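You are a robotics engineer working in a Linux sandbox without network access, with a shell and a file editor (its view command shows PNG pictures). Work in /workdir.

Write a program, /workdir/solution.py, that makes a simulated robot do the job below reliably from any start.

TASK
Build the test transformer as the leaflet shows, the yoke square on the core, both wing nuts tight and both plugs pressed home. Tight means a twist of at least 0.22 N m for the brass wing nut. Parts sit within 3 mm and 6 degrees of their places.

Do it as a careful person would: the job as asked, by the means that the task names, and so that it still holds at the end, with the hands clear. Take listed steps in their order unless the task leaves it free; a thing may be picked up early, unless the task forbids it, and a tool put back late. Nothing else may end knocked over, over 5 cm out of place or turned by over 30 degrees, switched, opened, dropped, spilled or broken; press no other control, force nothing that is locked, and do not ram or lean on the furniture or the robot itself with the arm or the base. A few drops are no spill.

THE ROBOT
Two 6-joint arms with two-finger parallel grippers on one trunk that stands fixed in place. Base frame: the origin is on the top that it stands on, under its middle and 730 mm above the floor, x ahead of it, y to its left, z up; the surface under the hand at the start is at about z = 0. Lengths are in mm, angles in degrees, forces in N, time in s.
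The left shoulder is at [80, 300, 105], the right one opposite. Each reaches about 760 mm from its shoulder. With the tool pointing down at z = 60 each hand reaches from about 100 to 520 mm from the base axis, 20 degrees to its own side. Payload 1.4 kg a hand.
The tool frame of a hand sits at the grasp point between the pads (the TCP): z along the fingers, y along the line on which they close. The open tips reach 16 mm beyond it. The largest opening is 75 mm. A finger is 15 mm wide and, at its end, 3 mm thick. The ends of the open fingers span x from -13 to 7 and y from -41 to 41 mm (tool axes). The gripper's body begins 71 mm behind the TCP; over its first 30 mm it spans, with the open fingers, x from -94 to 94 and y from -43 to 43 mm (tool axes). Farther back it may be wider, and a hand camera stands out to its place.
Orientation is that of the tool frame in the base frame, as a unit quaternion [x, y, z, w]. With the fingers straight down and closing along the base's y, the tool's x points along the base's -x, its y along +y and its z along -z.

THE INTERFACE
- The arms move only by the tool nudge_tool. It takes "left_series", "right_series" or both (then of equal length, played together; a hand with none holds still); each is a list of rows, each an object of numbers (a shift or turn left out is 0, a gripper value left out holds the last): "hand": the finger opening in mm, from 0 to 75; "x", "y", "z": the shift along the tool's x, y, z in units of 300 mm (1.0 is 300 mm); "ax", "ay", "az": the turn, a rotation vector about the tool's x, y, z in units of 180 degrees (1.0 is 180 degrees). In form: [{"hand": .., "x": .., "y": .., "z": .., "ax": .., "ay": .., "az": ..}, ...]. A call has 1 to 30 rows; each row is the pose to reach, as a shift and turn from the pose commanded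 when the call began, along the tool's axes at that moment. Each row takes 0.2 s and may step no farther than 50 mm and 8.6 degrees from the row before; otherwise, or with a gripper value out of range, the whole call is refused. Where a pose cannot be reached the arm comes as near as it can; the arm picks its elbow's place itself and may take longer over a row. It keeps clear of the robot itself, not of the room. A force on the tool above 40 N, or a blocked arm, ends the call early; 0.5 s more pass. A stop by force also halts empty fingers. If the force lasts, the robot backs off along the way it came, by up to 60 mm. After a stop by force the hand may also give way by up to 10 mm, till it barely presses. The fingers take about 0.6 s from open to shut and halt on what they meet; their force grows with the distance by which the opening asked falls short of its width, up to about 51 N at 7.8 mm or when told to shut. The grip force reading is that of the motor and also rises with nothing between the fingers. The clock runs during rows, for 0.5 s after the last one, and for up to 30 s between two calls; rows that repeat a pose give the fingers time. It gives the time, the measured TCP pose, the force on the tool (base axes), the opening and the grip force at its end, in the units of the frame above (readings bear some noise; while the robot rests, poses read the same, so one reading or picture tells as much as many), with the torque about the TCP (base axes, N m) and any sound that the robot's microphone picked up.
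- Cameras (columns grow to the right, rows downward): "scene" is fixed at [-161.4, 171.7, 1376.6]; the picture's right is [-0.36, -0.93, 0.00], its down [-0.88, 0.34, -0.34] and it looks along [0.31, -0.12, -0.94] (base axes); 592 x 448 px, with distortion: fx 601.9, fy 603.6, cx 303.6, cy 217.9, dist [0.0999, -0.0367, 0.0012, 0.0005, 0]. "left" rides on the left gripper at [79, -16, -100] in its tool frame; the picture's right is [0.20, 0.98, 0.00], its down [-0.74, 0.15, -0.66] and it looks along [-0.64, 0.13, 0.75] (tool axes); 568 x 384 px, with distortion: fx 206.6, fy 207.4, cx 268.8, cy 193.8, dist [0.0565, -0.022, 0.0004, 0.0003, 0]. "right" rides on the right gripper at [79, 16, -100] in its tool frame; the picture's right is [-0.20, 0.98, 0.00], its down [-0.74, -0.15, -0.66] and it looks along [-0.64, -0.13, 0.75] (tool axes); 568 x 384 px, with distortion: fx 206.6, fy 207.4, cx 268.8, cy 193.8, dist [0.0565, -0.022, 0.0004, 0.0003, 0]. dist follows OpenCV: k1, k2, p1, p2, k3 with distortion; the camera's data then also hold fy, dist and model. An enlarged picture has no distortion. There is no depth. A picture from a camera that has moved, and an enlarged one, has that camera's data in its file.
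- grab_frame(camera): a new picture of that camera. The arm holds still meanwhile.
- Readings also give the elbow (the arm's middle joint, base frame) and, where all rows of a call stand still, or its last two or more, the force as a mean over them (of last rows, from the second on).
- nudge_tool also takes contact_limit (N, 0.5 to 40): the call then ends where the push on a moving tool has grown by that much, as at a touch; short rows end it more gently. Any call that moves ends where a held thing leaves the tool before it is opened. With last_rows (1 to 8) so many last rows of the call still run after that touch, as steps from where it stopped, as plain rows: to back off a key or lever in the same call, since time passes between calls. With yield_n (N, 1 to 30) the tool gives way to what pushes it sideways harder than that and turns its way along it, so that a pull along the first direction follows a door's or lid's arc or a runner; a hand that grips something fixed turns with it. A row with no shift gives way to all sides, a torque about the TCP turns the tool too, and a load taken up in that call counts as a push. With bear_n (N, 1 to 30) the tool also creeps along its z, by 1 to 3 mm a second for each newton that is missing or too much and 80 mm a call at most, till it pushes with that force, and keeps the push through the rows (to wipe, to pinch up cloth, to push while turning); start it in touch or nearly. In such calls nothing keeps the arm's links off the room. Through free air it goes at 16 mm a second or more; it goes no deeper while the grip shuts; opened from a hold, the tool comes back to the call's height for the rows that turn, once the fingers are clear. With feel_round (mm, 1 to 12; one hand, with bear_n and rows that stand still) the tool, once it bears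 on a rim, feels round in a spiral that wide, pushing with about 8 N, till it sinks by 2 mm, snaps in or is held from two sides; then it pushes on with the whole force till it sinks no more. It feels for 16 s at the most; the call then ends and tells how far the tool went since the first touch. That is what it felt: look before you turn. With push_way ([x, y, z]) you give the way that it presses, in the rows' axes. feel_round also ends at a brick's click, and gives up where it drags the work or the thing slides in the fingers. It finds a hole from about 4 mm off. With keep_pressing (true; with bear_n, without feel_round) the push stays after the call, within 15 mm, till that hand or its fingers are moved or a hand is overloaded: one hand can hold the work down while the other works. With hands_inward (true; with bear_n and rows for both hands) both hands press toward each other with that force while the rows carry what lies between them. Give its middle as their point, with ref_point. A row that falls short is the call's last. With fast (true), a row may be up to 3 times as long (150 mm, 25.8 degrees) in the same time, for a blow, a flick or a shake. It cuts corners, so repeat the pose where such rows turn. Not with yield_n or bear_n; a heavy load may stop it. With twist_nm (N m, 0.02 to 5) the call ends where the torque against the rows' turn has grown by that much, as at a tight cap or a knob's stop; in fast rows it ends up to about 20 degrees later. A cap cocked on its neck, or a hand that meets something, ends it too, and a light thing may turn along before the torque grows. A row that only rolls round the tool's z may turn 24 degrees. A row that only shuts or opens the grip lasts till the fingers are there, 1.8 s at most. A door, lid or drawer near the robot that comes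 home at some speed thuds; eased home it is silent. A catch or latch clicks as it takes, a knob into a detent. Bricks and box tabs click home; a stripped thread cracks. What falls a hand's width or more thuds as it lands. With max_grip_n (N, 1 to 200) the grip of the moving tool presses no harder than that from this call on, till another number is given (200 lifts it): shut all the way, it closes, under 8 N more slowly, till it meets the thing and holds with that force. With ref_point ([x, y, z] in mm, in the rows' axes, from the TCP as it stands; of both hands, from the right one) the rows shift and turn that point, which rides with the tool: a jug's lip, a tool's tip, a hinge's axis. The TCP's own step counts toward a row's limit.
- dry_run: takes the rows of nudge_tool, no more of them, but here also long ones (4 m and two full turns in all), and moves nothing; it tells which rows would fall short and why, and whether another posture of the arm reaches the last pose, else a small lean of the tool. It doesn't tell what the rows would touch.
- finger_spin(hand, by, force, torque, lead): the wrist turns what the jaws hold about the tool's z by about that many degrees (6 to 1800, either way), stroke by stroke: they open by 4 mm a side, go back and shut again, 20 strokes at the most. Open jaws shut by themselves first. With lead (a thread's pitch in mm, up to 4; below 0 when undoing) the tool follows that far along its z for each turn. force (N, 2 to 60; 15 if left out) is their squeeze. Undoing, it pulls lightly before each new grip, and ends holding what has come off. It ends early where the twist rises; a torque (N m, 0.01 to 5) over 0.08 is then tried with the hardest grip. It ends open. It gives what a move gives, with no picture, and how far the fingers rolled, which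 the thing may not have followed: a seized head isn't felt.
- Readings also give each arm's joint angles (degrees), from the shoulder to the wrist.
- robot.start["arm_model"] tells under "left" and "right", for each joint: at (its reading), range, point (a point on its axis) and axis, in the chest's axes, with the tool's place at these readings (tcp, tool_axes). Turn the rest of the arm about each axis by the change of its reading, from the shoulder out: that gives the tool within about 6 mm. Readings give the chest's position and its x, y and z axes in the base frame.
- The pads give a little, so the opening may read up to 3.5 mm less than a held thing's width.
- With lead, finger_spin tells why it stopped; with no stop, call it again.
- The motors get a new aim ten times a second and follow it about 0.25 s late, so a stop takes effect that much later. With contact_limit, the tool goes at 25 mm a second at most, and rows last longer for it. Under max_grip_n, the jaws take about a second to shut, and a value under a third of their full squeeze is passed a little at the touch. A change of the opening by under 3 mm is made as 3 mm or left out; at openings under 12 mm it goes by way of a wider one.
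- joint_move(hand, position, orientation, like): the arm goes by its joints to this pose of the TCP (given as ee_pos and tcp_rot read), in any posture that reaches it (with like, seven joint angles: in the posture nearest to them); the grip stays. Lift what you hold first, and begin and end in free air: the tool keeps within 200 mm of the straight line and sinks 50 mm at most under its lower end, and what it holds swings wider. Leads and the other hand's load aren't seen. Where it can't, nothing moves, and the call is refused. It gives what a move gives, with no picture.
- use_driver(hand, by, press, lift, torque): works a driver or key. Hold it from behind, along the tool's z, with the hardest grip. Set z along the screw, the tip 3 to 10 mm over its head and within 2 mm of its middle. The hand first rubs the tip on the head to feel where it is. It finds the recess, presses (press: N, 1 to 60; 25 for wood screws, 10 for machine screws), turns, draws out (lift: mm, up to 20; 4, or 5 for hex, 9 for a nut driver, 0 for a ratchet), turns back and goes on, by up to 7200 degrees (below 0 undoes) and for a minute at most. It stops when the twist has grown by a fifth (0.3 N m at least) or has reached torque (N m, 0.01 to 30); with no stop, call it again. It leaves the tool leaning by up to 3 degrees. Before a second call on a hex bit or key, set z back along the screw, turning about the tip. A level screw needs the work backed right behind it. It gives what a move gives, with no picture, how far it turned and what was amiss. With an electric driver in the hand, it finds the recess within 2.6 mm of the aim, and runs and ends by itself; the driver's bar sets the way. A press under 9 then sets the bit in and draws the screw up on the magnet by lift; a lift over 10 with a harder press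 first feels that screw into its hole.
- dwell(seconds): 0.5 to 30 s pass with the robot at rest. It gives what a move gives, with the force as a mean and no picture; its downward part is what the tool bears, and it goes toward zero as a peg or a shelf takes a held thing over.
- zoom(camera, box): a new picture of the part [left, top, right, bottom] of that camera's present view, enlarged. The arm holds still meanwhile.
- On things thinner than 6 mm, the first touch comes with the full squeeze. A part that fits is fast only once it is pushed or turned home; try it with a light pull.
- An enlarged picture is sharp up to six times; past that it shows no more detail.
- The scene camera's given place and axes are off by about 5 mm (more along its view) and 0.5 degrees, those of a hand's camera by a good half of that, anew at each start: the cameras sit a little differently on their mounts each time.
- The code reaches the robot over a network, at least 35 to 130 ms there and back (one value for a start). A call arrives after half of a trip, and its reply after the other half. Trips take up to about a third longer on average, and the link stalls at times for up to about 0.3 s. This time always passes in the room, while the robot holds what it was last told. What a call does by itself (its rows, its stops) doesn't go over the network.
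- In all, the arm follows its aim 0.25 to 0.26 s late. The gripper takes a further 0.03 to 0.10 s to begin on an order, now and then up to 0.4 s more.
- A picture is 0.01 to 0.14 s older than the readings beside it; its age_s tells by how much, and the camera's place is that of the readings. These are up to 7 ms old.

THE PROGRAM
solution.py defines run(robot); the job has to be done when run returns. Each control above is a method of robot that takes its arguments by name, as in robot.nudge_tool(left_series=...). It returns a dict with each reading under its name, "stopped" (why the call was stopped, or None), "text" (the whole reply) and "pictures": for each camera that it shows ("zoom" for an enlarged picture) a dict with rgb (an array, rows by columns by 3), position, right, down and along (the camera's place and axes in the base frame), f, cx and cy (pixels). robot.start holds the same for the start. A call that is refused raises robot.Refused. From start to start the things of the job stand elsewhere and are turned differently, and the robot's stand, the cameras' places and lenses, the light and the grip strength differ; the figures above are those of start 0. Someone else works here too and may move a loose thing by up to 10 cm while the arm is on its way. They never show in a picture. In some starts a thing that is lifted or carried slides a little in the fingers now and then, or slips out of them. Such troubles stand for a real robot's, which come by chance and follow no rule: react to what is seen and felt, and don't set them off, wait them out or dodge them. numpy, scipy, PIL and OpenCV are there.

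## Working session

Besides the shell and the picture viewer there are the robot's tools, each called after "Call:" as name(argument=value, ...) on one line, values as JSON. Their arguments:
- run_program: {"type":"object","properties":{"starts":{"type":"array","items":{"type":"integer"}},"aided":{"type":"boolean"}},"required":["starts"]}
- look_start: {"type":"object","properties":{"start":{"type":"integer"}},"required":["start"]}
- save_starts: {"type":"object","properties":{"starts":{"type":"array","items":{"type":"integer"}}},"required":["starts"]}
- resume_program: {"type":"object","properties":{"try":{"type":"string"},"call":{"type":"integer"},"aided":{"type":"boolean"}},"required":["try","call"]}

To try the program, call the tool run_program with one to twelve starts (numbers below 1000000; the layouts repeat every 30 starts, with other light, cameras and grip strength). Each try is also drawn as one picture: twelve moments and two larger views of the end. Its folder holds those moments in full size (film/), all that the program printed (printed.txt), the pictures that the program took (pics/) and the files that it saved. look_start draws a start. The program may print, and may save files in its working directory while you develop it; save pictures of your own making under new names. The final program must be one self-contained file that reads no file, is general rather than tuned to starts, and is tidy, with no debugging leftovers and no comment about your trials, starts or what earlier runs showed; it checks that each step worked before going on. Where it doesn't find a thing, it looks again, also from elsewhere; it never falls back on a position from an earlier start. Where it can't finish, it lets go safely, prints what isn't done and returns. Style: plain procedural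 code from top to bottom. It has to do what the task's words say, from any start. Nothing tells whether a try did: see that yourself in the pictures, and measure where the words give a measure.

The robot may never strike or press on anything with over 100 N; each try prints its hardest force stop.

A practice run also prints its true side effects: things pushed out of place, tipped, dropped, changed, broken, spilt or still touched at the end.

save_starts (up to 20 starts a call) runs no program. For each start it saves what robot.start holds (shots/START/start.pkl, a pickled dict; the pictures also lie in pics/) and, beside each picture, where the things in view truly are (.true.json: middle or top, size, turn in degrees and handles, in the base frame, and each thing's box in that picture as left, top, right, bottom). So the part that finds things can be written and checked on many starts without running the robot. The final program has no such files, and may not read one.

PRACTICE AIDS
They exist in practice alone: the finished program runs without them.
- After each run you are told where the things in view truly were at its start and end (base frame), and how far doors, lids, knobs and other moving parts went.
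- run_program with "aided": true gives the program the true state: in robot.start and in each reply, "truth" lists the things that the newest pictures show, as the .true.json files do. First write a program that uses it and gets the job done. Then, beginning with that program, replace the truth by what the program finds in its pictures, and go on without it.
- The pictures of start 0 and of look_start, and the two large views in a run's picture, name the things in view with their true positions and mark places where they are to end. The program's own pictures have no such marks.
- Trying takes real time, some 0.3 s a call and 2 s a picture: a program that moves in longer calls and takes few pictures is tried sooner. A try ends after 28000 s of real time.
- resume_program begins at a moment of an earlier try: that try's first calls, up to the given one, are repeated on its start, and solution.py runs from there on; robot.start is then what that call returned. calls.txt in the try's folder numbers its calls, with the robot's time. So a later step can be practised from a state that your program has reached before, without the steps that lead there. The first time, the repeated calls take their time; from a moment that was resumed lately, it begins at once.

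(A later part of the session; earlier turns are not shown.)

```bash
cd /workdir; cat src/90_build.py; cat src/20_fit.py
```

```text
# ---------------------------------------------------------------- the job

# The leaflet's steps: the part, its base, where the hand leaves it there, and the height above that at which it enters.
STEPS = [("left spacer", "stand", shift(0, 42, 54), 66), ("right spacer", "stand", shift(0, -42, 54), 66),
         ("red coil", "stand", shift(0, 42, 62), 58), ("blue coil", "stand", shift(0, -42, 62), 58),
         ("plate", "stand", shift(0, 0, 112), 8), ("yoke", "stand", shift(0, 0, 120), 0), ("bar", "stand", shift(0, 0, 146), 22),
         ("left nut", "stand", shift(0, 90, 160.5), 7.5), ("right nut", "stand", shift(0, -90, 160.5), 7.5),
         ("bridging plug", "red coil", shift(0, 0, 7) @ HOME, 8), ("lamp plug", "blue coil", shift(0, 0, 7) @ HOME, 8)]


def swap_twins(name, only_if_nearer):
    """Lets the left and the right one of a pair of loose parts change names. Tells whether they did."""
    if not name.startswith("left"):
        return False
    one, other = S["parts"][name], S["parts"][name.replace("left", "right")]
    if other["pose"] is None or (only_if_nearer and one["pose"] is not None and one["pose"][1, 3] > other["pose"][1, 3]):
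        return False
    S["parts"][name], S["parts"][name.replace("left", "right")] = other, one
    return True


def secure(eye, name, base, seat):
    """Finishes a part that was left on its seat and checks it. Tells whether it is as the leaflet wants it."""
    part = S["parts"][name]
    if part["kind"] == "nut":
        done = screw_down(name)
        seat = inv(stand_pose()) @ part["pose"] if done else None
    elif "plug" in name:
        done, seat = press_home(eye, name, base), HOME
    else:
        done = lies_on(eye, name, base, seat)
    part["seat"] = S["parts"][base]["seat"] @ seat if done else None
    if done:
        part["pose"] = stand_pose() @ part["seat"]
    return done


def fit_part(name, base, seat, entry):
    """Does one step of the leaflet, and makes up for what goes wrong in it. Tells whether it is done."""
    swap_twins(name, True)
    side, swapped, misses, doubts = "right", False, 0, 0
    for _ in range(24):
        part = S["parts"][name]
        if any(S[each]["holds"] for each in SIDES) or (part["pose"] is None and not find(name)):
            return False
        snap("plan " + name)
        step = 30 if part["kind"] == "nut" else PERIODS.get(part["kind"], 180)
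        goals = np.array([S["parts"][base]["pose"] @ seat @ turn("z", angle) for angle in range(0, 360, step)])
        small, end = part["kind"] in SMALL, shift(0, 0, -7) @ goals[0]
        if started(part["pose"], end) if small else sits(name, part["pose"], goals[0]) or doubts and over_stand(part["pose"]):
            if secure(side, name, base, seat):
                return True
            if part["pose"] is None or small and started(part["pose"], end):
                continue
        if small and misses > 3 and push(name):
            misses = 0
            continue
        move, final = plan(name, goals, entry)
        if move is None:
            if not swapped and swap_twins(name, False):
                swapped = True
            elif not make_room(name):
                if doubts == 2:
                    return False
                doubts += 1
                part = S["parts"][name]
                part.update(pose=None, last=part["pose"])
            continue
        side, grip, width, goal = move
        note("PLAN " + name, side, final, "tilt %.0f > %.0f" % (np.degrees(np.arccos(-(part["pose"] @ grip)[2, 2])), np.degrees(np.arccos(-(goal @ grip)[2, 2]))), "width", width, "to", goal[:3, 3])
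        turned_seat = inv(S["parts"][base]["pose"]) @ goal
        misses = 0 if pick(side, name, grip, width) else misses + 1
        if misses:
            note("WENT WRONG pick " + name)
            print(f"The {name} has to be taken anew.")
            free_hand(side)
        elif not (set_on(side, base, turned_seat, entry) if final else put_down(side, goal)):
            note("WENT WRONG place " + name)
            print(f"The {name} has to be placed anew.")
            blame(side, name, grip, 20 if holding(side) else 5)
            free_hand(side)
            if final:
                follow_stand(side)
        elif final and secure(other_side(side) if name in LONG else side, name, base, seat):
            return True
    return False


def build():
    """Builds the transformer step by step, as far as that works."""
    if not find_stand():
        return
    S["headroom"] = 95
    look_round()
    for name, *place in STEPS:
        if not fit_part(name, *place):
            return
        note("DONE " + name)
        S["done"].append(name)
        if name == "bar":
            del S["parts"]["bar"]
            S["parts"]["stand"].update(kind="stand with bar", shape=SHAPES["stand with bar"])


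def run(robot):
    """Builds the transformer, empties and parks both hands, and tells what is left undone."""
    begin(robot)
    try:
        build()
    except (robot.Refused, ValueError) as trouble:
        print("The work was broken off:", trouble)
    for side in SIDES:
        with suppress(robot.Refused, ValueError):
            free_hand(side)
            park(side)
    undone = [name for name, *_ in STEPS if name not in S["done"]]
    print("Not done: " + ", ".join(undone) if undone else "The transformer is built.")
# ---------------------------------------------------------------- fitting models to pictures

def to_pixels(picture, points):
    """Where points of the camera's frame show in an enlarged picture."""
    return points[..., :2] / np.maximum(points[..., 2:], 1.0) * picture["f"] + picture["middle"]


def in_picture(picture, pixels, rim=3):
    height, width = picture["image"].shape[:2]
    return (pixels > rim).all(-1) & (pixels < (width - 1 - rim, height - 1 - rim)).all(-1)


def sample(image, pixels):
    flat = pixels.reshape(len(pixels), -1, 2).astype(np.float32)
    values = cv2.remap(image, flat, None, cv2.INTER_LINEAR, borderMode=cv2.BORDER_REPLICATE)
    return values.reshape(pixels.shape[:-1] + image.shape[2:])


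def cast(points, shape, pose, growth=0.0):
    """Follows the rays to points of the camera's frame: the share of the way to the first solid, and which."""
    shares, hits = np.full(len(points), np.inf), np.full(len(points), -1)
    rays, eye = unit(points), inv(pose)[:3, 3]
    for k, (centre, radius) in enumerate(zip(apply(pose, shape["middles"]), norm(shape["halves"] + growth))):
        near = np.flatnonzero(centre @ centre - (rays @ centre) ** 2 < radius ** 2)
        if len(near):
            faces = shape["faces"][k]
            slope = points[near] @ (pose[:3, :3] @ faces[:, :3].T)
            cross = (growth - faces[:, :3] @ eye - faces[:, 3]) / np.where(np.abs(slope) < 1e-9, 1e-9, slope)
            enter = np.where(slope < 0, cross, 0).max(1)
            first = enter < np.minimum(np.where(slope >= 0, cross, np.inf).min(1), shares[near])
            shares[near[first]], hits[near[first]] = enter[first], k
    return shares, hits


def hidden(points, screens):
    """Which points of the camera's frame lie behind one of the screens: (model, pose, growth)."""
    behind = np.zeros(len(points), bool)
    for shape, pose, growth in screens:
        behind |= cast(points, shape, pose, growth)[0] < 1
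    return behind


def seen_edges(shape, pose, picture, screens, gap=5.0, most=500):
    """The samples of a model's edges that show in the picture, about gap pixels apart."""
    edges = shape["edges"]
    sight = inv(pose)[:3, 3] - edges[:, :3]
    front1, front2 = (sight * edges[:, 6:9]).sum(1) >= 0, (sight * edges[:, 9:12]).sum(1) >= 0
    edges = edges[np.where(edges[:, 13] > 0, front1 | front2, front1 != front2)]
    points = apply(pose, edges[:, :3])
    pixels = to_pixels(picture, points)
    length = norm(to_pixels(picture, points + edges[:, 3:6] @ pose[:3, :3].T) - pixels) * edges[:, 12]
    length *= in_picture(picture, pixels) & (points[:, 2] > 10)
    steps = np.floor(np.cumsum(length) / max(gap, length.sum() / (1.5 * most)))
    keep = np.flatnonzero(np.diff(steps, prepend=0) > 0)
    return edges[keep[~hidden(points[keep], [(shape, pose, -0.12), *screens])]]


def project_edges(edges, pose, picture):
    """The samples' pixels and the normals of the edges there."""
    points = apply(pose, edges[:, :3])
    pixels = to_pixels(picture, points)
    way = unit(to_pixels(picture, points + 0.1 * edges[:, 3:6] @ pose[:3, :3].T) - pixels)
    return pixels, way[:, ::-1] * (-1, 1)


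def find_steps(picture, pixels, normals, reach):
    """The three clearest steps in colour across each sample: their offsets and their weights."""
    offsets = np.arange(-reach - 2, reach + 3, dtype=float)
    line = pixels[:, None] + offsets[:, None] * normals[:, None]
    sideways = normals[:, None, ::-1] * (-1.5, 1.5)
    profile = sum(sample(picture["image"], line + k * sideways) for k in (-1, 0, 1)) / 3
    step = norm(profile[:, 2:] - profile[:, :-2]) / 2
    a, b, c = step[:, :-2], step[:, 1:-1], step[:, 2:]
    peak = np.where((b >= a) & (b > c) & (b > picture["grain"]), b, 0)
    place = offsets[2:-2] + 0.5 * (a - c) / np.minimum(a - 2 * b + c, -1e-6)
    best = np.argsort(-peak, axis=1)[:, :3]
    peak, place = np.take_along_axis(peak, best, 1), np.take_along_axis(place, best, 1)
    return np.where(peak > 0, place, 1e3), peak / (peak + 3 * picture["grain"]) * np.sqrt(peak / (peak[:, :1] + 1e-6))


def edge_jacobian(edges, pose, picture, normals):
    """How the samples move across their edges as the model shifts and turns in its own frame."""
    points = apply(pose, edges[:, :3])
    slope = np.c_[normals, -(normals * points[:, :2]).sum(1) / points[:, 2]] * (picture["f"] / points[:, 2:])
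    slope = slope @ pose[:3, :3]
    return np.c_[slope, np.radians(np.cross(edges[:, :3], slope))]


def refine(shape, pose, pictures, screens, doubt, reaches=(8, 5, 3, 2), prior=None):
    """Fits the pose of a model in the camera's frame; doubt is the covariance of the prior pose.

    Gives the pose, the share of the visible edges that were met, their number, and what the
    pictures tell about the pose as an information matrix. It also gives the model's axis across which
    the fewest edges were met, as a slide of one pixel, and the share of those that were.
    """
    prior, stiffness = pose if prior is None else prior, np.linalg.inv(doubt)
    fit = {"pose": pose, "met": 0.0, "count": 0, "information": np.zeros((6, 6)), "support": 0.0, "slide": np.zeros(3)}
    for reach in reaches:
        views = []
        for picture in pictures:
            edges = seen_edges(shape, pose, picture, screens)
            if len(edges) > 5:
                pixels, normals = project_edges(edges, pose, picture)
                views.append((picture, edges, pixels, normals, *find_steps(picture, pixels, normals, reach)))
        if not views:
            break
        for width in (0.6 * reach, 0.45 * reach, 0.35 * reach, 0.3 * reach):
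            rows, misses, weights = [], [], []
            for picture, edges, pixels, normals, place, clear in views:
                miss = place - ((to_pixels(picture, apply(pose, edges[:, :3])) - pixels) * normals).sum(1)[:, None]
                weight = clear / (1 + (miss / width) ** 2) ** 2
                best = np.arange(len(edges)), weight.argmax(1)
                rows.append(edge_jacobian(edges, pose, picture, normals))
                misses.append(miss[best])
                weights.append(weight[best])
            rows, misses, weights = np.vstack(rows), np.concatenate(misses), np.concatenate(weights)
            information = rows.T @ (rows * weights[:, None]) / max(width, 1.0) ** 2 / 2
            pull = rows.T @ (weights * misses) / max(width, 1.0) ** 2 / 2 + stiffness @ to_six(inv(pose) @ prior)
            pose = pose @ from_six(np.linalg.solve(information + stiffness, pull))
        telling = rows[:, :3] ** 2
        shares = (telling[np.abs(misses) < 1.5].sum(0) + telling.max()) / (telling.sum(0) + telling.max())
        fit = {"pose": pose, "met": np.mean(np.abs(misses) < 1.0), "count": len(misses), "information": information,
               "support": shares.min(), "slide": np.eye(3)[shares.argmin()] / np.sqrt(telling[:, shares.argmin()].max() + 1e-6)}
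    return fit


def prepare(shot, mat):
    """An enlarged picture, made ready for fitting."""
    image = cv2.GaussianBlur(shot["rgb"].astype(np.float32), (0, 0), 0.8)
    grain = np.median(norm(image[::4, 2::4] - image[::4, :-2:4][:, :image[:, 2::4].shape[1]])) / 2
    return {"image": image, "f": shot["f"], "middle": np.array([shot["cx"], shot["cy"]]), "grain": 1.2 + 1.5 * grain,
            "mat": mat}
```

```bash
cd /workdir; cat src/80_nuts.py; python3 w/plug252.py; grep -n "plug" runs/028_start252/printed.txt | head
```

```text
# ---------------------------------------------------------------- the wing nuts

NUT_CLEAR, NUT_GRIP = 52, 30.5  # the openings for passing round the wings and for a light grip on them
TIGHT, FIRM = 0.36, 0.43  # the readings of the twist that count and that are aimed at; they hold up to 0.1 N m of friction


def see_nut(side, name, near, unsure=4.0):
    """Looks for a nut on the stud near this pose. Notes its height and how its wings stand, and gives its pose."""
    part, (_, y, z) = S["parts"][name], apply(inv(stand_pose()), near[:3, 3])
    shape, y = part["shape"], 90 * np.sign(y)
    picture = enlarge(side, around(apply(inv(camera_at(side)) @ stand_pose(), (0, y, z)), 38))
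    back, screens = inv(camera_of(picture)), screens_for(picture, [name])
    depths, grid = depth_map(picture, screens), np.mgrid[-1:2, -1:2, -3:4].reshape(3, -1).T * (1.5, 1.5, unsure / 2)
    found = []
    for angle in HALF:
        poses = back @ scatter(stand_pose() @ shift(0, y, z) @ turn("z", angle), np.c_[grid, 0 * grid])
        like = likeness(shape, poses, picture, depths)[0]
        found.append((like.max(), poses[like.argmax()]))
    found.sort(key=lambda guess: -guess[0])
    fit = max((match(shape, pose, picture, screens, spread(1, 1, 1.5, 2, 2, 7), 0.75, depths) for _, pose in found[:3]),
              key=lambda fit: fit["worth"])
    note("nut on stud", fit)
    seen = inv(back @ stand_pose()) @ fit["pose"]
    print("   nut at", seen[:3, 3], "axis", seen[:3, 2], "yaw %.0f" % bearing(seen[:2, 0]))
    part["pose"] = stand_pose() @ shift(0, y, seen[2, 3]) @ turn("z", bearing(seen[:2, 0])) if fit["worth"] > 0.5 else None
    return None if part["pose"] is None else stand_pose() @ seen


def wing_grip(side, nut, roll, spare=1.5):
    """The most upright tool pose at this roll that has the wings' tips of a nut between the pads."""
    outward = bearing(nut[:3, 3] - SHOULDER[side][:3, 3])
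    tilts = np.array([turn("z", outward) @ turn("y", -tilt) @ turn("z", roll) @ DOWN for tilt in range(41)])
    tools = shift(*nut[:3, 3] + (0, 0, 13.5)) @ tilts @ shift(1, 0, -10)
    return tools[np.argmax(joints_for(side, shift(0, 0, 4) @ tools)[:, 3] < limits(side)[1][3] - spare)]


def wing_roll(side, nut, low):
    """The roll, from low to half a turn above it, at which the fingers close along the wings."""
    return low + (bearing(nut[:2, 0]) - bearing(nut[:3, 3] - SHOULDER[side][:3, 3]) - low) % 180


def roll_of(side, nut):
    """The roll at which the hand now is round a nut."""
    return wrap(bearing(-tool_at(side)[:2, 0]) - bearing(nut[:3, 3] - SHOULDER[side][:3, 3]))


def rolling(side, nut, first, last):
    """Joint angles that roll the hand round a nut."""
    rolls = np.linspace(first, last, int(abs(last - first) / 20) + 2)
    return [joints_for(side, wing_grip(side, nut, roll)) for roll in rolls]


def stroke(side, nut, roll):
    """Turns a nut by up to half a turn in a light grip, which slips once it bears, and rolls back.

    Gives the roll at which its wings should then stand, or None if the grip is known to have slipped.
    """
    last = max(roll - 184, -94)
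    turning, back = rolling(side, nut, roll, last), rolling(side, nut, last, last + 184)
    path = [turning[0]] * 3 + turning + [turning[-1]] * 2 + back + [back[-1]]
    gripping = len(turning) + 3
    openings = [NUT_CLEAR] + [NUT_GRIP] * gripping + [NUT_CLEAR] * (len(path) - gripping - 1)
    loads = [np.array([0, 0, -1.0, 0, 0, -0.05]) * (3 <= k < gripping) for k in range(len(path))]
    if play(side, path, openings, loads, fast=True):
        open_to(side, NUT_CLEAR)
        return None
    return last + 180


def tighten(side, nut, roll):
    """Twists a nut on by up to 50 degrees in the hardest grip. Gives the twist that it withstood, in N m."""
    arm = S[side]
    play(side, [joints_for(side, wing_grip(side, nut, roll, 5.0))] * 6, [NUT_CLEAR] * 3 + [0] * 3)
    first, force, angle, twists, most = tool_at(side), arm["force"], 0.0, [0.0], 0.0
    axis = shift(*apply(first, (-1, 0, 10)))
    while angle < 50 and most < FIRM and twists[-1] > most - 0.15:
        angle += 8 if twists[-1] < 0.22 else 3.5
        if not 30 < arm["width"] < 38 or play(side, [joints_for(side, axis @ turn("z", -angle) @ inv(axis) @ first)] * 3):
            break
        if norm((arm["force"] - force)[:2]) > 12:  # the hand shoves the stand
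            note("SHOVES", arm["force"], force)
            break
        twists.append(arm["twist"])
        most = max(most, np.mean(twists[-2:]))
        note("twist", angle, "turned %.2f" % miss_of(tool_at(side), first)[5], arm["twist"], arm["width"], arm["force"], "leeway %.1f" % leeway(side, arm["joints"]))
    play(side, [arm["joints"]] * 3, [arm["opening"], NUT_CLEAR, NUT_CLEAR])
    return most


def screw_down(name):
    """Runs a nut down its stud and tightens it. Tells whether it is tight."""
    part = S["parts"][name]
    side, nut, due, twist, bears = near_side(part["pose"]), part["pose"], None, 0.0, False
    park(other_side(side))
    if not travel(side, joints_for(side, wing_grip(side, shift(0, 0, 26) @ nut, wing_roll(side, nut, -70))), NUT_CLEAR):
        return False
    for count in range(32):
        before, nut = nut, see_nut(side, name, nut)
        if nut is None:
            rise(side, 20)
            nut = see_nut(side, name, before, 8.0)
        if nut is None:
            break
        roll, here = wing_roll(side, nut, -70), roll_of(side, nut)
        if tips_height(tool_at(side)) > nut[2, 3] + 16:
            play(side, rolling(side, shift(0, 0, 24) @ nut, here, roll), NUT_CLEAR, fast=True)
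            glide(side, wing_grip(side, nut, roll))
        elif abs(here - roll) > 12:
            play(side, rolling(side, nut, here, roll), NUT_CLEAR, fast=True)
        overdue = count % 8 == 7 and nut[2, 3] < 154.5
        if bears or overdue or (due is not None and abs(wrap(roll - due, 180)) > 25):
            snap("tighten " + name)
            twist, due = tighten(side, nut, roll), None
            bears = twist > 0.16
            if twist > TIGHT:
                break
        else:
            due = stroke(side, nut, roll)
            bears = due is None
    rise(side, 30)
    nut = None if nut is None else see_nut(side, name, nut)
    return nut is not None and nut[2, 3] < 156.5 and twist > TIGHT


# ---------------------------------------------------------------- the plugs

HOME = shift(-36.1, 0, 50)  # a plug that is pressed home, in its coil's frame
SHOULDERS = {"bridging plug": 26, "lamp plug": 18}  # the heights at which the fingertips press
STRADDLE = 17  # the opening that has a fingertip on each side of the lamp


def push_in(side, eye, base, seat, place):
    """Pushes the held plug into its sockets far enough to stand there. Tells whether it does."""
    arm, before, height = S[side], 2.0, np.inf
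    tool, point = place @ inv(arm["grip"]), arm["grip"][:3, 3]
    for force in (4, 8, 12, 17, 22):
        stopped, before = lean_on(side, tool, point, before, force), force
        place = None if stopped else compare(side, eye, base, seat)
        if place is None:
            break
        height = (held_pose(side) - place)[2, 3]
        print("   pushed in", force, miss_of(held_pose(side), place), arm["force"], "read", (tool_at(side) - tool)[2, 3].round(1))
        if height < (0 if force < 12 else 2):
            break
    if not stopped:
        lean_on(side, tool, point, before, 0)
    return height < 4


def pressing_tool(side, name):
    """The pose at which both fingertips rest on top of a plug, with the hand as clear of the rest as may be."""
    plug = S["parts"][name]["pose"]
    top = apply(plug, (0, 0, SHOULDERS[name]))
    heading = wrap(bearing(plug[:2, 0]), 180)
    tools = np.array([shift(*top) @ pointing(heading, tilt) @ shift(-5, 0, -15) for tilt in range(6, 46, 3)])
    things = things_around(name)
    costs = strain(side, tools, (-8, 25)) + np.arange(len(tools)) * 0.3
    costs += 8 - np.min([gaps(hand_balls(side, STRADDLE), shift(0, 0, rise) @ tools, things, 8) for rise in (-6, 0, 15)], axis=0)
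    return tools[costs.argmin()]


def started(pose, end):
    """Whether a nut or a plug at this pose is on the stud or in the sockets where it is to end."""
    x, y, z = (pose - end)[:3, 3]
    return np.hypot(x, y) < 4.5 and pose[2, 2] > 0.9 and z < (12.5 if pose[2, 2] > 0.99 else 7)


def press_home(eye, name, coil):
    """Presses a plug with the fingertips, harder each time, till it is heard and seen to be home. Tells whether it is."""
    part = S["parts"][name]
    side = near_side(S["parts"][coil]["pose"])
    seen, before = inspect(eye, name, coil, HOME), np.inf
    for force in (24, 33, 42, 55):
        if seen is None or not started(seen, HOME):
            return False
        print("   plug stands", miss_of(nearest_alike(name, seen, HOME), HOME))
        park(other_side(side))
        if not travel(side, joints_for(side, shift(0, 0, 22) @ pressing_tool(side, name)), STRADDLE):
            return False
        see_part(side, name, 2.0)
        home, middle = S["parts"][coil]["pose"] @ HOME, (0, 0, SHOULDERS[name] / 2)
        part["pose"] = shift(*apply(part["pose"], middle) - apply(home, middle)) @ home  # the sockets hold it upright
        snap("press " + name)
        tool, last, snaps = pressing_tool(side, name), 0.0, S["snaps"]
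        glide(side, tool, 8)
        for step in np.linspace(0, force, int(force / 6) + 2)[1:]:
            stopped, last = lean_on(side, tool, (5, 0, 15), last, step), step
            print("   press %.0f" % step, miss_of(tool_at(side), tool), S[side]["force"])
            if stopped or S["snaps"] > snaps:
                break
        if not (stopped or lean_on(side, tool, (5, 0, 15), last, last + 3)):  # it may snap just short of home
            lean_on(side, tool, (5, 0, 15), last, 0)
        rise(side, 24)
        seen = inspect(side, name, coil, HOME)
        if seen is not None:
            proud = (seen - HOME)[2, 3]
            print("   proud", proud)
            if (proud < 2.0 if S["snaps"] else proud < 0.8 and before - proud < 0.4):
                return True
            before = proud
    return seen is not None and before < (3.0 if S["snaps"] else 1.5)


374 0.9901960784313726 0.8820012038801223 1.0829965599834215 [-87.2  48.7  -4.1]
377 1 met 0.95 like 0.43 worth 0.74 n 103 sup 1.00 [-0.1 -0.1  0.2 -0.1  0.5 -0. ]
377 2 met 0.97 like 0.43 worth 0.75 n 101 sup 1.00 [-0.1 -0.1  0.2 -0.   0.5 -0. ]
377 6 met 0.78 like 0.59 worth 0.74 n 78 sup 0.82 [ 0.  -0.2 -4.  -0.2 -8.7  0. ]
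379 1 met 0.99 like 0.40 worth 0.74 n 96 sup 1.00 [-0.1 -0.   0.2 -0.   0.4 -0. ]
379 2 met 0.87 like 0.38 worth 0.64 n 99 sup 0.86 [-0.5  0.1  0.7  0.1  2.1  0.1]
379 6 met 0.87 like 0.38 worth 0.64 n 100 sup 0.85 [-0.5  0.1  0.7  0.1  2.1  0.1]
381 1 met 0.82 like 0.76 worth 0.86 n 99 sup 0.89 [-0.  -0.   0.1 -0.   0.7 -0.1]
381 2 met 0.90 like 0.75 worth 0.94 n 100 sup 0.92 [ 0.  -0.   0.  -0.   0.7 -0.1]
381 6 met 0.91 like 0.75 worth 0.95 n 100 sup 0.92 [ 0.  -0.   0.  -0.   0.8 -0.1]
383 1 met 0.91 like 0.63 worth 0.89 n 100 sup 0.98 [ 0.  -0.  -0.  -0.1  0.6 -0.1]
383 2 met 0.91 like 0.63 worth 0.90 n 103 sup 0.98 [ 0.1 -0.1 -0.1 -0.   0.7 -0.1]
383 6 met 0.91 like 0.63 worth 0.90 n 103 sup 0.98 [ 0.1 -0.1 -0.1 -0.   0.7 -0.1]
385 1 met 0.90 like 0.64 worth 0.89 n 102 sup 0.97 [-0.1  0.   0.2 -0.   0.7 -0.2]
385 2 met 0.90 like 0.64 worth 0.89 n 102 sup 0.97 [-0.1 -0.   0.1 -0.   0.7 -0.2]
385 6 met 0.90 like 0.64 worth 0.89 n 102 sup 0.97 [-0.  -0.   0.1 -0.   0.7 -0.2]
3:The bridging plug has to be taken anew.
4:The bridging plug has to be taken anew.
5:The bridging plug has to be taken anew.
6:The bridging plug has to be taken anew.
7:Not done: bridging plug, lamp plug
```

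View /workdir/w/a.png

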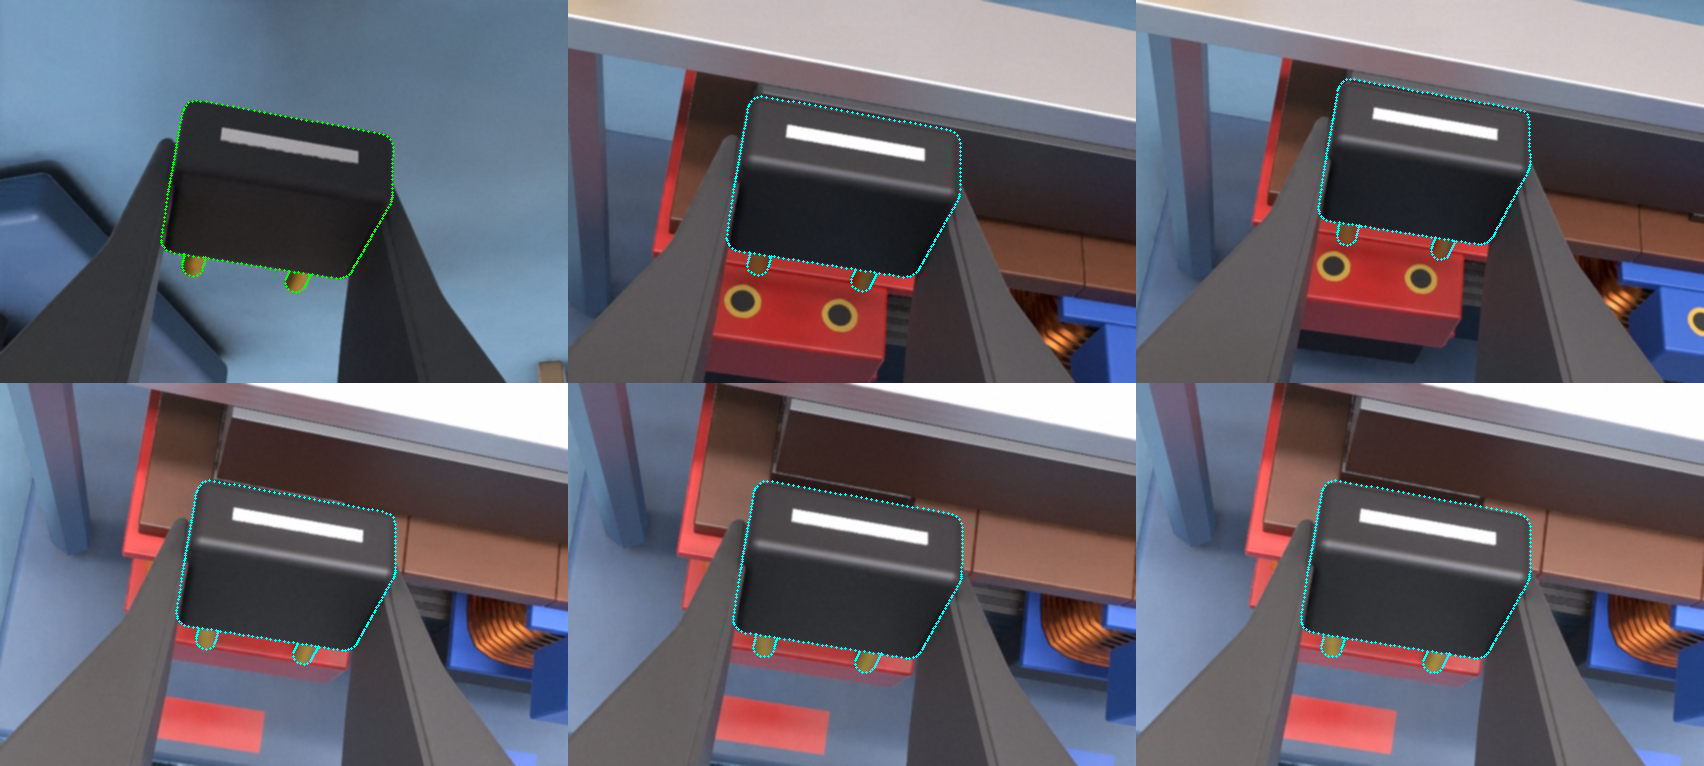

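```bash
cd /workdir; cmp solution.py final_028.py && echo same; diff -r src src_028 && echo srcsame; cat /tmp/ed1.py | head -20; ls w | head -150; cat runs/028_start252/calls.txt | sed -n 368,392p; ls runs | tail -70
```

```text
same
srcsame
import re
def sub(f,a,b,n=1):
    s=open('src/'+f).read()
    assert s.count(a)>=1,(f,a)
    assert n==0 or s.count(a)==n,(f,a,s.count(a))
    open('src/'+f,'w').write(s.replace(a,b))
# 1 match
sub('25_paint.py','''    """Fits a model that is near this pose: by its edges, and unless that is good, by its paints first."""
''','''    """Fits a model that is near this pose: by its edges, and unless that is good, by its paints first.

    A fit that could slide along the edges which it has met is also tried farther along them.
    """
''')
sub('25_paint.py','''    random, fits = np.random.default_rng(2), []
    for attempt''','''    random, fits = np.random.default_rng(2), []

    def fit_from(first, reaches=(8, 5, 3, 2)):
        return judge(refine(shape, first, [picture], screens, doubt, reaches, pose), shape, picture, depths)

    for attempt''')
a.png
armfit.py
armfit2.py
b.png
b1.py
bar222.py
base0.py
c220.py
dev.py
e1.py
e2.py
e3.py
e4.py
e5.py
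e6.py
e7.py
early.py
ends.png
ends.py
fake.py
final.py
fine.py
fit_h.py
fit_more.py
fit_parts.py
fit_stand.py
fit_stand2.py
fit_stand3.py
fit_tips.py
full.py
full_bar.py
gather.pkl
gather.py
kin.py
kin0.py
l0.py
lag.py
lint.py
logger.py
mkres.py
p1.py
p1.txt
p2.py
p2.txt
p252.pkl
p3.py
paints.pkl
paints.py
pd.py
pfit.py
pfit2.py
pfit3.py
pfit4.py
play.py
plug252.py
poses.py
probe.py
probe2.pkl
probe3.npz
res_now.py
rp.py
s1.txt
s2.txt
sheet.py
show.py
smoke.py
standviews.pkl
standviews2.pkl
standviews3.pkl
stiff.py
stiff2.py
stiff3.py
stripe.py
t1.py
t10.py
t11.py
t12.py
t13.py
t14.py
t15.py
t16.py
t17.py
t2.py
t3.py
t4.py
t5.py
t6.py
t7.py
t8.py
t9.py
tab.py
tim.py
tm.py
tobar.py
tr.py
u1.py
u10.py
u11.py
u2.py
u3.py
u4.py
u5.py
u6.py
u7.py
u8.py
u9.py
v1.py
v10.py
v11.py
v12.py
v13.py
v2.py
v3.py
v4.py
v5.py
v6.py
v7.py
v8.py
v9.py
x1.py
x2.py
x3.py
x4.py
x5.py
x6.py
x7.py
x8.py
x9.py
y1.py
z1.py
z2.py
z3.py
z4.py
368 800.4 s zoom
369 805.0 s nudge_tool
370 805.1 s zoom
371 806.7 s nudge_tool
372 808.4 s nudge_tool
373 810.0 s nudge_tool
374 810.1 s zoom
375 817.5 s nudge_tool
376 818.4 s nudge_tool
377 818.5 s zoom
378 819.1 s zoom
379 820.2 s zoom
380 824.1 s nudge_tool
381 824.2 s zoom
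382 825.8 s nudge_tool
383 825.9 s zoom
384 827.9 s nudge_tool
385 828.0 s zoom
386 830.2 s nudge_tool
387 831.0 s nudge_tool
388 832.3 s nudge_tool
389 833.7 s nudge_tool
390 833.9 s zoom
391 840.6 s nudge_tool
392 840.7 s zoom
020_start103
020_start115
020_start118
020_start84
020_start86
020_start90
020_start93
020_start94
020_start96
020_start97
021_start100
021_start104
021_start106
021_start107
021_start111
021_start113
021_start114
021_start142
021_start91
021_start92
021_start98
021_start99
022_start200
022_start201
022_start202
022_start203
022_start204
022_start205
022_start206
022_start207
022_start208
022_start209
022_start210
022_start211
023_start212
023_start213
023_start214
023_start215
023_start216
023_start217
023_start218
023_start219
023_start220
024_start220
025_start221
025_start222
025_start223
025_start224
025_start225
025_start226
025_start227
025_start228
025_start229
025_start242
025_start245
025_start250
026_start228
027_start222
028_start251
028_start252
028_start253
028_start254
028_start255
028_start256
028_start257
028_start258
028_start259
028_start260
028_start261
028_start262
```

```bash
cd /workdir; ls runs/028_start252 | head -20; ls runs/028_start252/pics | sed -n 1,12p; cat runs/028_start252/pics/$(ls runs/028_start252/pics | grep zoom.json | tail -1); echo; cat w/stripe.py; cat w/poses.py; cat w/sheet.py; grep -n "bridging" runs/025_start222/printed.txt | head -40
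```

```text
calls.txt
film
film.png
pics
printed.txt
solution.py
000_left.json
000_left.png
000_right.json
000_right.png
000_scene.json
000_scene.png
005_zoom.json
005_zoom.png
006_zoom.json
006_zoom.png
009_zoom.json
009_zoom.png
{"position": [272.8, -330.4, 261.3], "right": [0.674, -0.7329, -0.092], "down": [-0.6809, -0.6648, 0.3072], "along": [-0.2864, -0.1445, -0.9472], "f": 321.6, "cx": 275.0, "cy": 291.5, "age_s": 0.022}
exec(open('w/plug252.py').read().split("if __name__")[0])
np.set_printoptions(precision=2)
P=pickle.load(open('w/p252.pkl','rb'));S['left']['grip']=S['left']['mount']@P
for c in (374,377,379,381,383,385):
    pic,C=load(c);f=refine(shape,P,[pic],screens,grip_doubt('left',1));pose=f['pose']
    xs,ys=np.arange(-6,6,.05),np.arange(-15,15,.05)
    pts=np.stack(np.meshgrid(xs,ys,[26.0],indexing='ij'),-1)[:,:,0]
    v=sample(pic['image'],to_pixels(pic,apply(pose,pts))).mean(-1)
    inner=v[20:-20,40:-40];m=inner>(np.median(inner)+inner.max())/2
    i,j=np.nonzero(m);print(c,'x',np.percentile(xs[20:-20][i],[0.3,99.7]),'y',np.percentile(ys[40:-40][j],[0.1,99.9]))
# poses.py RUN first last: tool poses and joints at the zooms
import sys,glob,json,numpy as np
exec(open('/workdir/final_025.py').read())
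np.set_printoptions(precision=1,suppress=True,linewidth=170)
def mount(s):
    M=shift(79,-16*s,-100);M[:3,:3]=Rotation.from_matrix(np.array([[.2*s,.98,0],[-.74,.15*s,-.66],[-.64,.13*s,.75]]).T).as_matrix();return M
def zooms(run):
    calls=[l.split() for l in open('runs/%s/calls.txt'%run) if l.split()[3]=='zoom']
    fs=sorted(glob.glob('runs/%s/pics/*_zoom.json'%run),key=lambda f:int(f.split('/')[-1].split('_')[0]))
    return [(int(c[0]),f) for c,f in zip(calls,fs)]
if __name__=='__main__':
  for c,f in zooms(sys.argv[1]):
    if int(sys.argv[2])<=c<=int(sys.argv[3]):
        C=camera_pose(json.load(open(f)))
        for side,s in(('left',1),('right',-1)):
            T=C@inv(mount(s));q=solve(SHOULDER[side],T)
            if np.isfinite(q).all() and (q>LOWEST-4).all() and (q<HIGHEST+4).all(): print(c,side,T[:3,3],'z',T[:3,2]*100,'q',q,'camgap %.0f'%camera_gaps(side,q[None])[0])
# sheet.py RUN first last cols width: the zoom pictures of these calls
import sys, glob, json
from PIL import Image, ImageDraw
run,a,b,n,w=sys.argv[1],*map(int,sys.argv[2:6])
calls=[l.split() for l in open('runs/%s/calls.txt'%run) if l.split()[3]=='zoom']
fs=sorted(glob.glob('runs/%s/pics/*_zoom.png'%run),key=lambda f:int(f.split('/')[-1].split('_')[0]));assert len(fs)==len(calls),(len(fs),len(calls))
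some=[(c,f) for c,f in zip(calls,fs) if a<=int(c[0])<=b];h=int(w*.68)
sheet=Image.new('RGB',(w*n,h*((len(some)+n-1)//n)))
for i,(c,f) in enumerate(some):
    im=Image.open(f).convert('RGB').resize((w,h),Image.LANCZOS);p=json.load(open(f[:-3]+'json'))['position']
    ImageDraw.Draw(im).text((3,3),'%s %ss %s'%(c[0],c[1],[round(x) for x in p]),fill=(255,255,0));sheet.paste(im,(w*(i%n),h*(i//n)))
sheet.save('w/a.png');print(len(some))
1:Not done: bar, left nut, right nut, bridging plug, lamp plug
```

```bash
cd /workdir; cat src/60_look.py; cat src/40_room.py | sed -n 1,167p; cat w/full.py; cat w/logger.py; cat mk.sh
```

```text
# ---------------------------------------------------------------- taking pictures

def camera_pose(shot):
    pose = shift(*shot["position"])
    pose[:3, :3] = Rotation.from_matrix(np.array([shot["right"], shot["down"], shot["along"]]).T).as_matrix()
    return pose


def box_around(lens, points):
    """The part of a camera's view that shows these points of its frame."""
    size = np.array(lens["rgb"].shape[1::-1])
    flat = points[:, :2] / np.maximum(points[:, 2:], 10)
    flat *= 1 + lens["dist"][0] * np.minimum(norm(flat), 1)[:, None] ** 2 * 0.7
    pixels = np.clip(flat * lens["f"] + (lens["cx"], lens["cy"]), 0, size)
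    half = size / 2 * np.clip((np.ptp(pixels, axis=0) / size).max(), 1 / 6, 1)
    middle = np.clip((pixels.min(0) + pixels.max(0)) / 2, half, size - half)
    return np.round(np.r_[middle - half, middle + half]).astype(int).tolist()


def enlarge(side, points):
    """An enlarged picture of a hand's camera that shows these points of its frame."""
    shot = S["robot"].zoom(camera=side, box=box_around(S[side]["lens"], points))["pictures"]["zoom"]
    S[side]["joints"] = solve(SHOULDER[side], camera_pose(shot) @ inv(S[side]["read mount"]))
    other = tool_at(other_side(side))
    return dict(prepare(shot, S[side]["mat"]), side=side, joints=S[side]["joints"], width=S[side]["width"],
                other=other if norm((other - tool_at(side))[:3, 3]) < 450 else None)


def around(centre, radius):
    """Points round a place, for framing it."""
    return centre + radius * np.vstack([np.eye(3), -np.eye(3)])


def camera_of(picture):
    return camera_at(picture["side"], picture["joints"])


def screens_for(picture, without=()):
    """What may hide things in a hand camera's picture, in its frame."""
    side, back = picture["side"], inv(camera_of(picture))
    screens = [(part["shape"], back @ part["pose"], 0.3) for name, part in S["parts"].items()
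               if part["pose"] is not None and name not in without]
    hands = [(S[side], inv(S[side]["mount"]), picture["width"], 1.5)]
    if picture["other"] is not None:
        hands.append((S[other_side(side)], back @ picture["other"], S[other_side(side)]["width"], 3.0))
    for arm, tool, width, growth in hands:
        screens.append((hand_model(round(width)), tool, growth))
        if arm["holds"] and arm["holds"] not in without:
            screens.append((S["parts"][arm["holds"]]["shape"], tool @ arm["grip"], 0.7))
    return screens


def viewpoints(side, target, distances, way=(0, 0, -1)):
    """Joint angles from which the camera has the target clear of the fingers, best first.

    Best is to look along the given way from the first distance, with little travel.
    """
    arm = S[side]
    heading = bearing(target - SHOULDER[side][:3, 3])
    turns = np.array([pointing(heading + h, t) for h in range(-120, 121, 20) for t in range(-30, 61, 6)])
    poses, costs = [], []
    for rank, distance in enumerate(distances):
        for above in (16, 23, 30):
            sight = turn("x", above)[:3, 2] * distance
            tools = turns.copy()
            tools[:, :3, 3] = target - turns[:, :3, :3] @ apply(arm["mount"], sight)
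            slant = np.degrees(np.arccos(np.clip(turns[:, :3, :3] @ arm["mount"][:3, :3] @ unit(sight) @ way, -1, 1)))
            poses.append(tools)
            costs.append(np.maximum(slant, 12) + 8 * rank)
    joints = joints_for(side, np.vstack(poses))
    costs = np.concatenate(costs) + 0.15 * np.abs(joints - arm["joints"]).max(1)
    balls, things = moving_balls(side), obstacles(side)
    usable = np.flatnonzero(leeway(side, joints) > 1)
    for k in usable[np.argsort(costs[usable])]:
        tool = tool_at(side, joints[k])
        if apply(tool, balls[:, :3])[:, 2].min() > S["headroom"] and arm_gap(side, joints[k], balls, things) > 18:
            yield joints[k]


def go_and_see(side, target, distances, way=(0, 0, -1)):
    """Brings the camera to where it sees the target well."""
    for _, joints in zip(range(4), viewpoints(side, np.asarray(target, float), distances, way)):
        if travel(side, joints):
            return True
    return False


# ---------------------------------------------------------------- keeping clear of things

# A finger from its tip on: z, the x of its back edge, its thickness.
FINGER = np.array([(16, -5, 3), (-12, -29, 9.5), (-32, -49, 16), (-45, -75, 21), (-52, -93, 23), (-60, -93, 24)])
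# Round the stand: the table, the board, and the strip behind it with the basket and the leaflet.
ROOM = model(fill=[("any", block((-900, 900), (-900, 900), (-90, 0))), ("any", block((-145, 185), (-440, 440), (-90, MAT))),
                   *[("any", block((x, 900), (-900, 900), (0, z))) for x, z in ((193, 124), (240, 175), (300, 280))]])
ANYWHERE = model(fill=[("any", block((-130, 190), (-260, 260), (0, 170)))])  # the stand, while its place isn't known
TRUNK = model(fill=[("any", block((-40, 40), (-40, 40), (0, 800)))]
              + [("any", block((15, 105), (y - 50, y + 50), (0, 150))) for y in (-300, 300)])
FOREARM = model(fill=[("any", block((-40, 290), (-45, 45), (-40, 110)))])
WRIST = model(fill=[("any", block((-35, 110), (-40, 40), (-40, 95)))])
HAND = model(fill=[("any", block((-95, 100), (-65, 65), (-250, 16)))])
# The middles of balls that cover an arm, as steps (ahead + 1j * up) along its forearm, its wrist and its hand.
ARM_BALLS = np.array([(x + 40j, 0, 0) for x in (0, 60, 120, 180)]
                     + [(245 + 60j, *steps) for steps in ((0, 0), (74, 0), (74 + 56j, 0), (74, 35))])
# Changes of the shoulder, the elbow and the wrist that raise the hand.
DETOURS = [(0, 0, 0), (-4, 0, 0), (-8, 0, 0), (-14, 0, 0), (-14, 8, 0), (-22, 0, 0), (-24, 14, 0), (-32, 0, 0), (-36, 14, 0),
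           (-45, 5, 0), (0, -12, 12), (0, -25, 25), (-10, -30, 40), (0, -15, 0), (0, -30, 0), (0, -25, -20)]


@lru_cache(maxsize=None)
def hand_model(opening):
    """The hand as it hides things from the cameras."""
    solids = [block((-94, 10), (-43, 43), (-85, -57)), block((-80, -8), (-36, 36), (-200, -85))]
    for s in (1, -1):
        for rows in zip(FINGER, FINGER[1:]):
            solids.append(np.array([(x, s * (opening / 2 + y), z) for z, back, thick in rows
                                    for x in (back, 6.5) for y in (0, thick)]))
    return model(fill=[("any", p) for p in solids])


@lru_cache(maxsize=None)
def hand_balls(side, opening):
    """Balls (x, y, z, radius) that cover the hand, with more to spare the farther they are from the tips."""
    balls = []
    for z in (16, 13, 9, 4, -2, -9, -17, -26, -35, -44, -52, -60):
        back, thick = (np.interp(-z, -FINGER[:, 0], FINGER[:, k]) for k in (1, 2))
        spare = 0.04 * (16 - z)
        balls += [(x, s * (opening / 2 + y), z, spare) for s in (1, -1) for y in (spare, thick)
                  for x in np.linspace(back, 6, 3 + int((16 - z) / 9))]
    balls += [(x, y, -71, 17) for x in np.linspace(-80, -4, 6) for y in np.linspace(-30, 30, 5)]
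    balls += [(-44, 0, z, 36) for z in (-100, -125, -150)]
    camera = np.array([86, -18 if side == "left" else 18, -107])
    balls += [(*p, 11) for p in np.linspace((-15, 0, -125), camera, 10)] + [(*camera, 24)]
    return np.array(balls, float)


def held_balls(shape, grip):
    """Points on a held part, in the tool's frame."""
    edges = shape["edges"]
    points = edges[::max(1, len(edges) // 150), :3]
    return np.c_[apply(grip, points), np.zeros(len(points))]


def other_side(side):
    return "right" if side == "left" else "left"


def things_around(but=None):
    """The room, and then all things in it but one, as obstacles: (model, the inverse of its pose)."""
    return [(ROOM, inv(board_pose()))] + [(part["shape"], inv(part["pose"])) for name, part in S["parts"].items()
                                          if part["pose"] is not None and name != but]


def arm_obstacles(side):
    frames = true_chain(side, S[side]["joints"])
    return [(FOREARM, inv(frames[2])), (WRIST, inv(frames[3])), (HAND, inv(frames[6]))]


def obstacles(side):
    """All that an arm has to keep clear of."""
    return things_around() + arm_obstacles(other_side(side))


def gaps(balls, poses, things, most=25.0):
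    """For each pose: the least distance between balls in its frame and these obstacles."""
    least = np.full(len(poses), float(most))
    for shape, back in things:
        local = back @ poses
        points = balls[:, :3] @ local[:, :3, :3].transpose(0, 2, 1) + local[:, None, :3, 3]
        reach = balls[:, 3:] + most
        pose, ball = np.nonzero(((points > shape["corners"][0] - reach) & (points < shape["corners"][-1] + reach)).all(-1))
        if len(pose):
            beyond = np.abs(points[pose, ball][:, None] - shape["middles"]) - shape["halves"]
            distance = norm(np.maximum(beyond, 0)) + np.minimum(beyond.max(-1), 0)
            np.minimum.at(least, pose, distance.min(1) - balls[ball, 3])
    return least


def gap(balls, pose, things):
    return gaps(balls, pose[None], things)[0]


def link_gaps(side, joints, things):
    """For each set of joint angles: the least distance of the forearm and the wrist from the obstacles and the trunk."""
    yaw, upper, elbow, wrist, aside, _ = np.radians(joints).T[..., None]
    on_forearm, on_wrist, on_hand = ARM_BALLS.T
    plane = 20 + (264j + (on_forearm + (on_wrist + on_hand * np.cos(aside)) * np.exp(-1j * wrist))
                  * np.exp(-1j * elbow)) * np.exp(-1j * upper)
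    ground = (plane.real + 1j * on_hand * np.sin(aside)) * np.exp(1j * yaw)
    poses = np.tile(EYE, (plane.size, 1, 1))
    poses[:, :3, 3] = apply(SHOULDER[side], np.stack([ground.real, ground.imag, plane.imag], -1)).reshape(-1, 3)
    least = gaps(np.array([(0, 0, 0, 46.0)]), poses, things + [(TRUNK, EYE)]).reshape(plane.shape).min(1)
    return np.min([least, camera_gaps(side, joints), barred_gaps(side, joints)], axis=0)


def camera_gaps(side, joints):
    """For each set of joint angles: the least distance of the hand's camera from its own upper arm and shoulder."""
    _, upper, elbow, wrist, aside, roll = np.radians(joints).T
    off = -18 if side == "left" else 18
    y, z = off * np.cos(roll) + 130 * np.sin(roll), off * np.sin(roll) - 130 * np.cos(roll)
    beyond, across = 74 + 59 * np.cos(aside) - y * np.sin(aside), 59 * np.sin(aside) + y * np.cos(aside)
    plane = 264j + (245 + 60j + (beyond + 1j * z) * np.exp(-1j * wrist)) * np.exp(-1j * elbow)
    from_arm = np.hypot(np.abs(plane - 1j * np.clip(plane.imag, 0, 264)), across) - 42
    plane = 20 + plane * np.exp(-1j * upper)
    return np.minimum(from_arm, np.hypot(np.abs(plane - 1j * np.minimum(plane.imag, 0)), across) - 48) - 24


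def barred_gaps(side, joints):
    """For each set of joint angles: about how many mm it is from those at which the robot found its own body in the way."""
    degrees = [np.abs(joints - barred)[:, 1:].max(1) for barred in S[side]["barred"]]
    return 2 * np.min([np.full(len(joints), 90.0), *degrees], axis=0) - 20


def arm_gap(side, joints, balls, things):
    return min(gap(balls, tool_at(side, joints), things), link_gaps(side, joints[None], things)[0])


def moving_balls(side, opening=None):
    """The hand with what it holds."""
    arm = S[side]
    balls = hand_balls(side, round(arm["opening"] if opening is None else opening))
    if arm["holds"]:
        balls = np.vstack([balls, held_balls(S["parts"][arm["holds"]]["shape"], arm["grip"])])
    return balls


def strides(a, b, millimetres, degrees):
    """How many steps of that size the tool needs between two sets of joint angles."""
    poses = [chain(EYE, q)[6] for q in np.linspace(a, b, 7)]
    return 6 * max((np.array(apart(p, q)) / (millimetres, degrees)).max() for p, q in zip(poses, poses[1:]))


def find_way(side, goal, opening, margin):
    """Joint angles to pass on a free way to the goal: straight, or by as small a detour as will do."""
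    start, balls, things = S[side]["joints"], moving_balls(side, opening), obstacles(side)
    spare = [min(margin, arm_gap(side, q, balls, things) - 1.5) for q in (start, goal)]
    known = {}

    def free(a, b):
        if (key := (*a, *b)) not in known:
            count = int(strides(a, b, 14, 5)) + 2
            first, last = (s if q is end else margin for s, q, end in zip(spare, (a, b), (start, goal)))
            known[key] = all(arm_gap(side, a + (b - a) * k / count, balls, things)
                             >= min(margin, first + 2 * k - 2, last + 2 * (count - k) - 2)
                             for k in sorted(range(1, count + 1), key=lambda k: k % 4))
        return known[key]

    for pair in sorted(((a, b) for a in DETOURS for b in DETOURS), key=lambda pair: np.abs(pair).sum()):
        vias = [np.clip(q + (0, *detour, 0, 0), *limits(side)) for q, detour in zip((start, goal), pair) if any(detour)]
        way = [start, *vias, goal]
        if all(free(a, b) for a, b in zip(way, way[1:])):
            return way[1:]
    return None


class Cap(Exception): pass
_logged=logged
def logged(robot):
    out=_logged(robot)
    def guard(f):
        def g(**k):
            if S.get('time',0)>CAP_T or len(LOG)>CAP_N: raise Cap()
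            return f(**k)
        return g
    out.nudge_tool=guard(out.nudge_tool);return out
CAP_T,CAP_N=1700,950
_fit_part=fit_part
FAILED=[]
def fit_part(name,*place):
    ok=_fit_part(name,*place)
    if not ok and KINDS[name] in SMALL:
        print('GAVE UP',name);FAILED.append(name)
        for side in SIDES: free_hand(side)
        return True
    return ok
_run=run
def run(robot):
    try: _run(logged(robot))
    except Cap: print('CAPPED')
    except Exception: print(traceback.format_exc())
    finally:
        snap('end');save_log()
        builtins.print('\n'.join([l[:70] for l in NOTES if any(k in l for k in('WRONG','FELL','PUSH','thud','crack','Traceback','Not done','is built','SNAP end','GAVE','CAPPED','WEDGED','SHOVES','ASTRAY','FOLLOW'))][-10:]))


# ---- development logging
import pickle, time, types, traceback, builtins, io
LOG = []
NOTES = []
def print(*a, **k):
    f = io.StringIO(); builtins.print(*a, file=f, end=''); NOTES.append('%4d ' % len(LOG) + f.getvalue())
def logged(robot):
    out = types.SimpleNamespace(start=robot.start, Refused=robot.Refused)
    def wrap_(name):
        def f(**k):
            t = time.time(); c = time.process_time()
            r = getattr(robot, name)(**k)
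            LOG.append(dict(name=name, args=k, reply={a: b for a, b in r.items() if a != 'pictures'},
                            pics={c: {a: b for a, b in p.items() if a != 'rgb'} for c, p in r.get('pictures', {}).items()},
                            real=time.time() - t, cpu=c, aim={s: S[s].get('aim') for s in SIDES if s in S}))
            if 'heard' in r.get('text', ''): print('HEARD', r['text'][r['text'].index('heard'):][:40].split('\n')[0])
            return r
        return f
    for n in ('nudge_tool', 'zoom', 'grab_frame', 'dwell', 'joint_move', 'dry_run', 'finger_spin'):
        setattr(out, n, wrap_(n))
    return out
def snap(tag):
    st = {k: v for k, v in S.items() if k != 'robot'}
    st['parts'] = {n: {k: v for k, v in p.items() if k != 'shape'} for n, p in S['parts'].items()}
    pickle.dump(st, open('state_%d.pkl' % len(LOG), 'wb')); print('SNAP', tag, 't', S['time'])
def save_log():
    pickle.dump(LOG, open('log.pkl', 'wb')); open('notes.txt', 'w').write('\n'.join(NOTES) + '\n')
np.set_printoptions(precision=2, suppress=True, linewidth=170)
#!/bin/bash
# mk.sh [experiment.py]: builds solution.py
cd /workdir
if [ -n "$1" ]; then cat src/*.py w/logger.py "$@" > solution.py; else cat src/*.py > solution.py; fi
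python3 w/lint.py; wc -l solution.py
```

```bash
cd /workdir; grep -l "SNAP over bridging" runs/02[0-7]*/notes.txt | wc -l; f=$(grep -l "SNAP over bridging" runs/02[2-7]*/notes.txt | tail -1); echo $f; grep -n -B8 -A24 "SNAP over bridging" $f | head -70
```

```text
23
```

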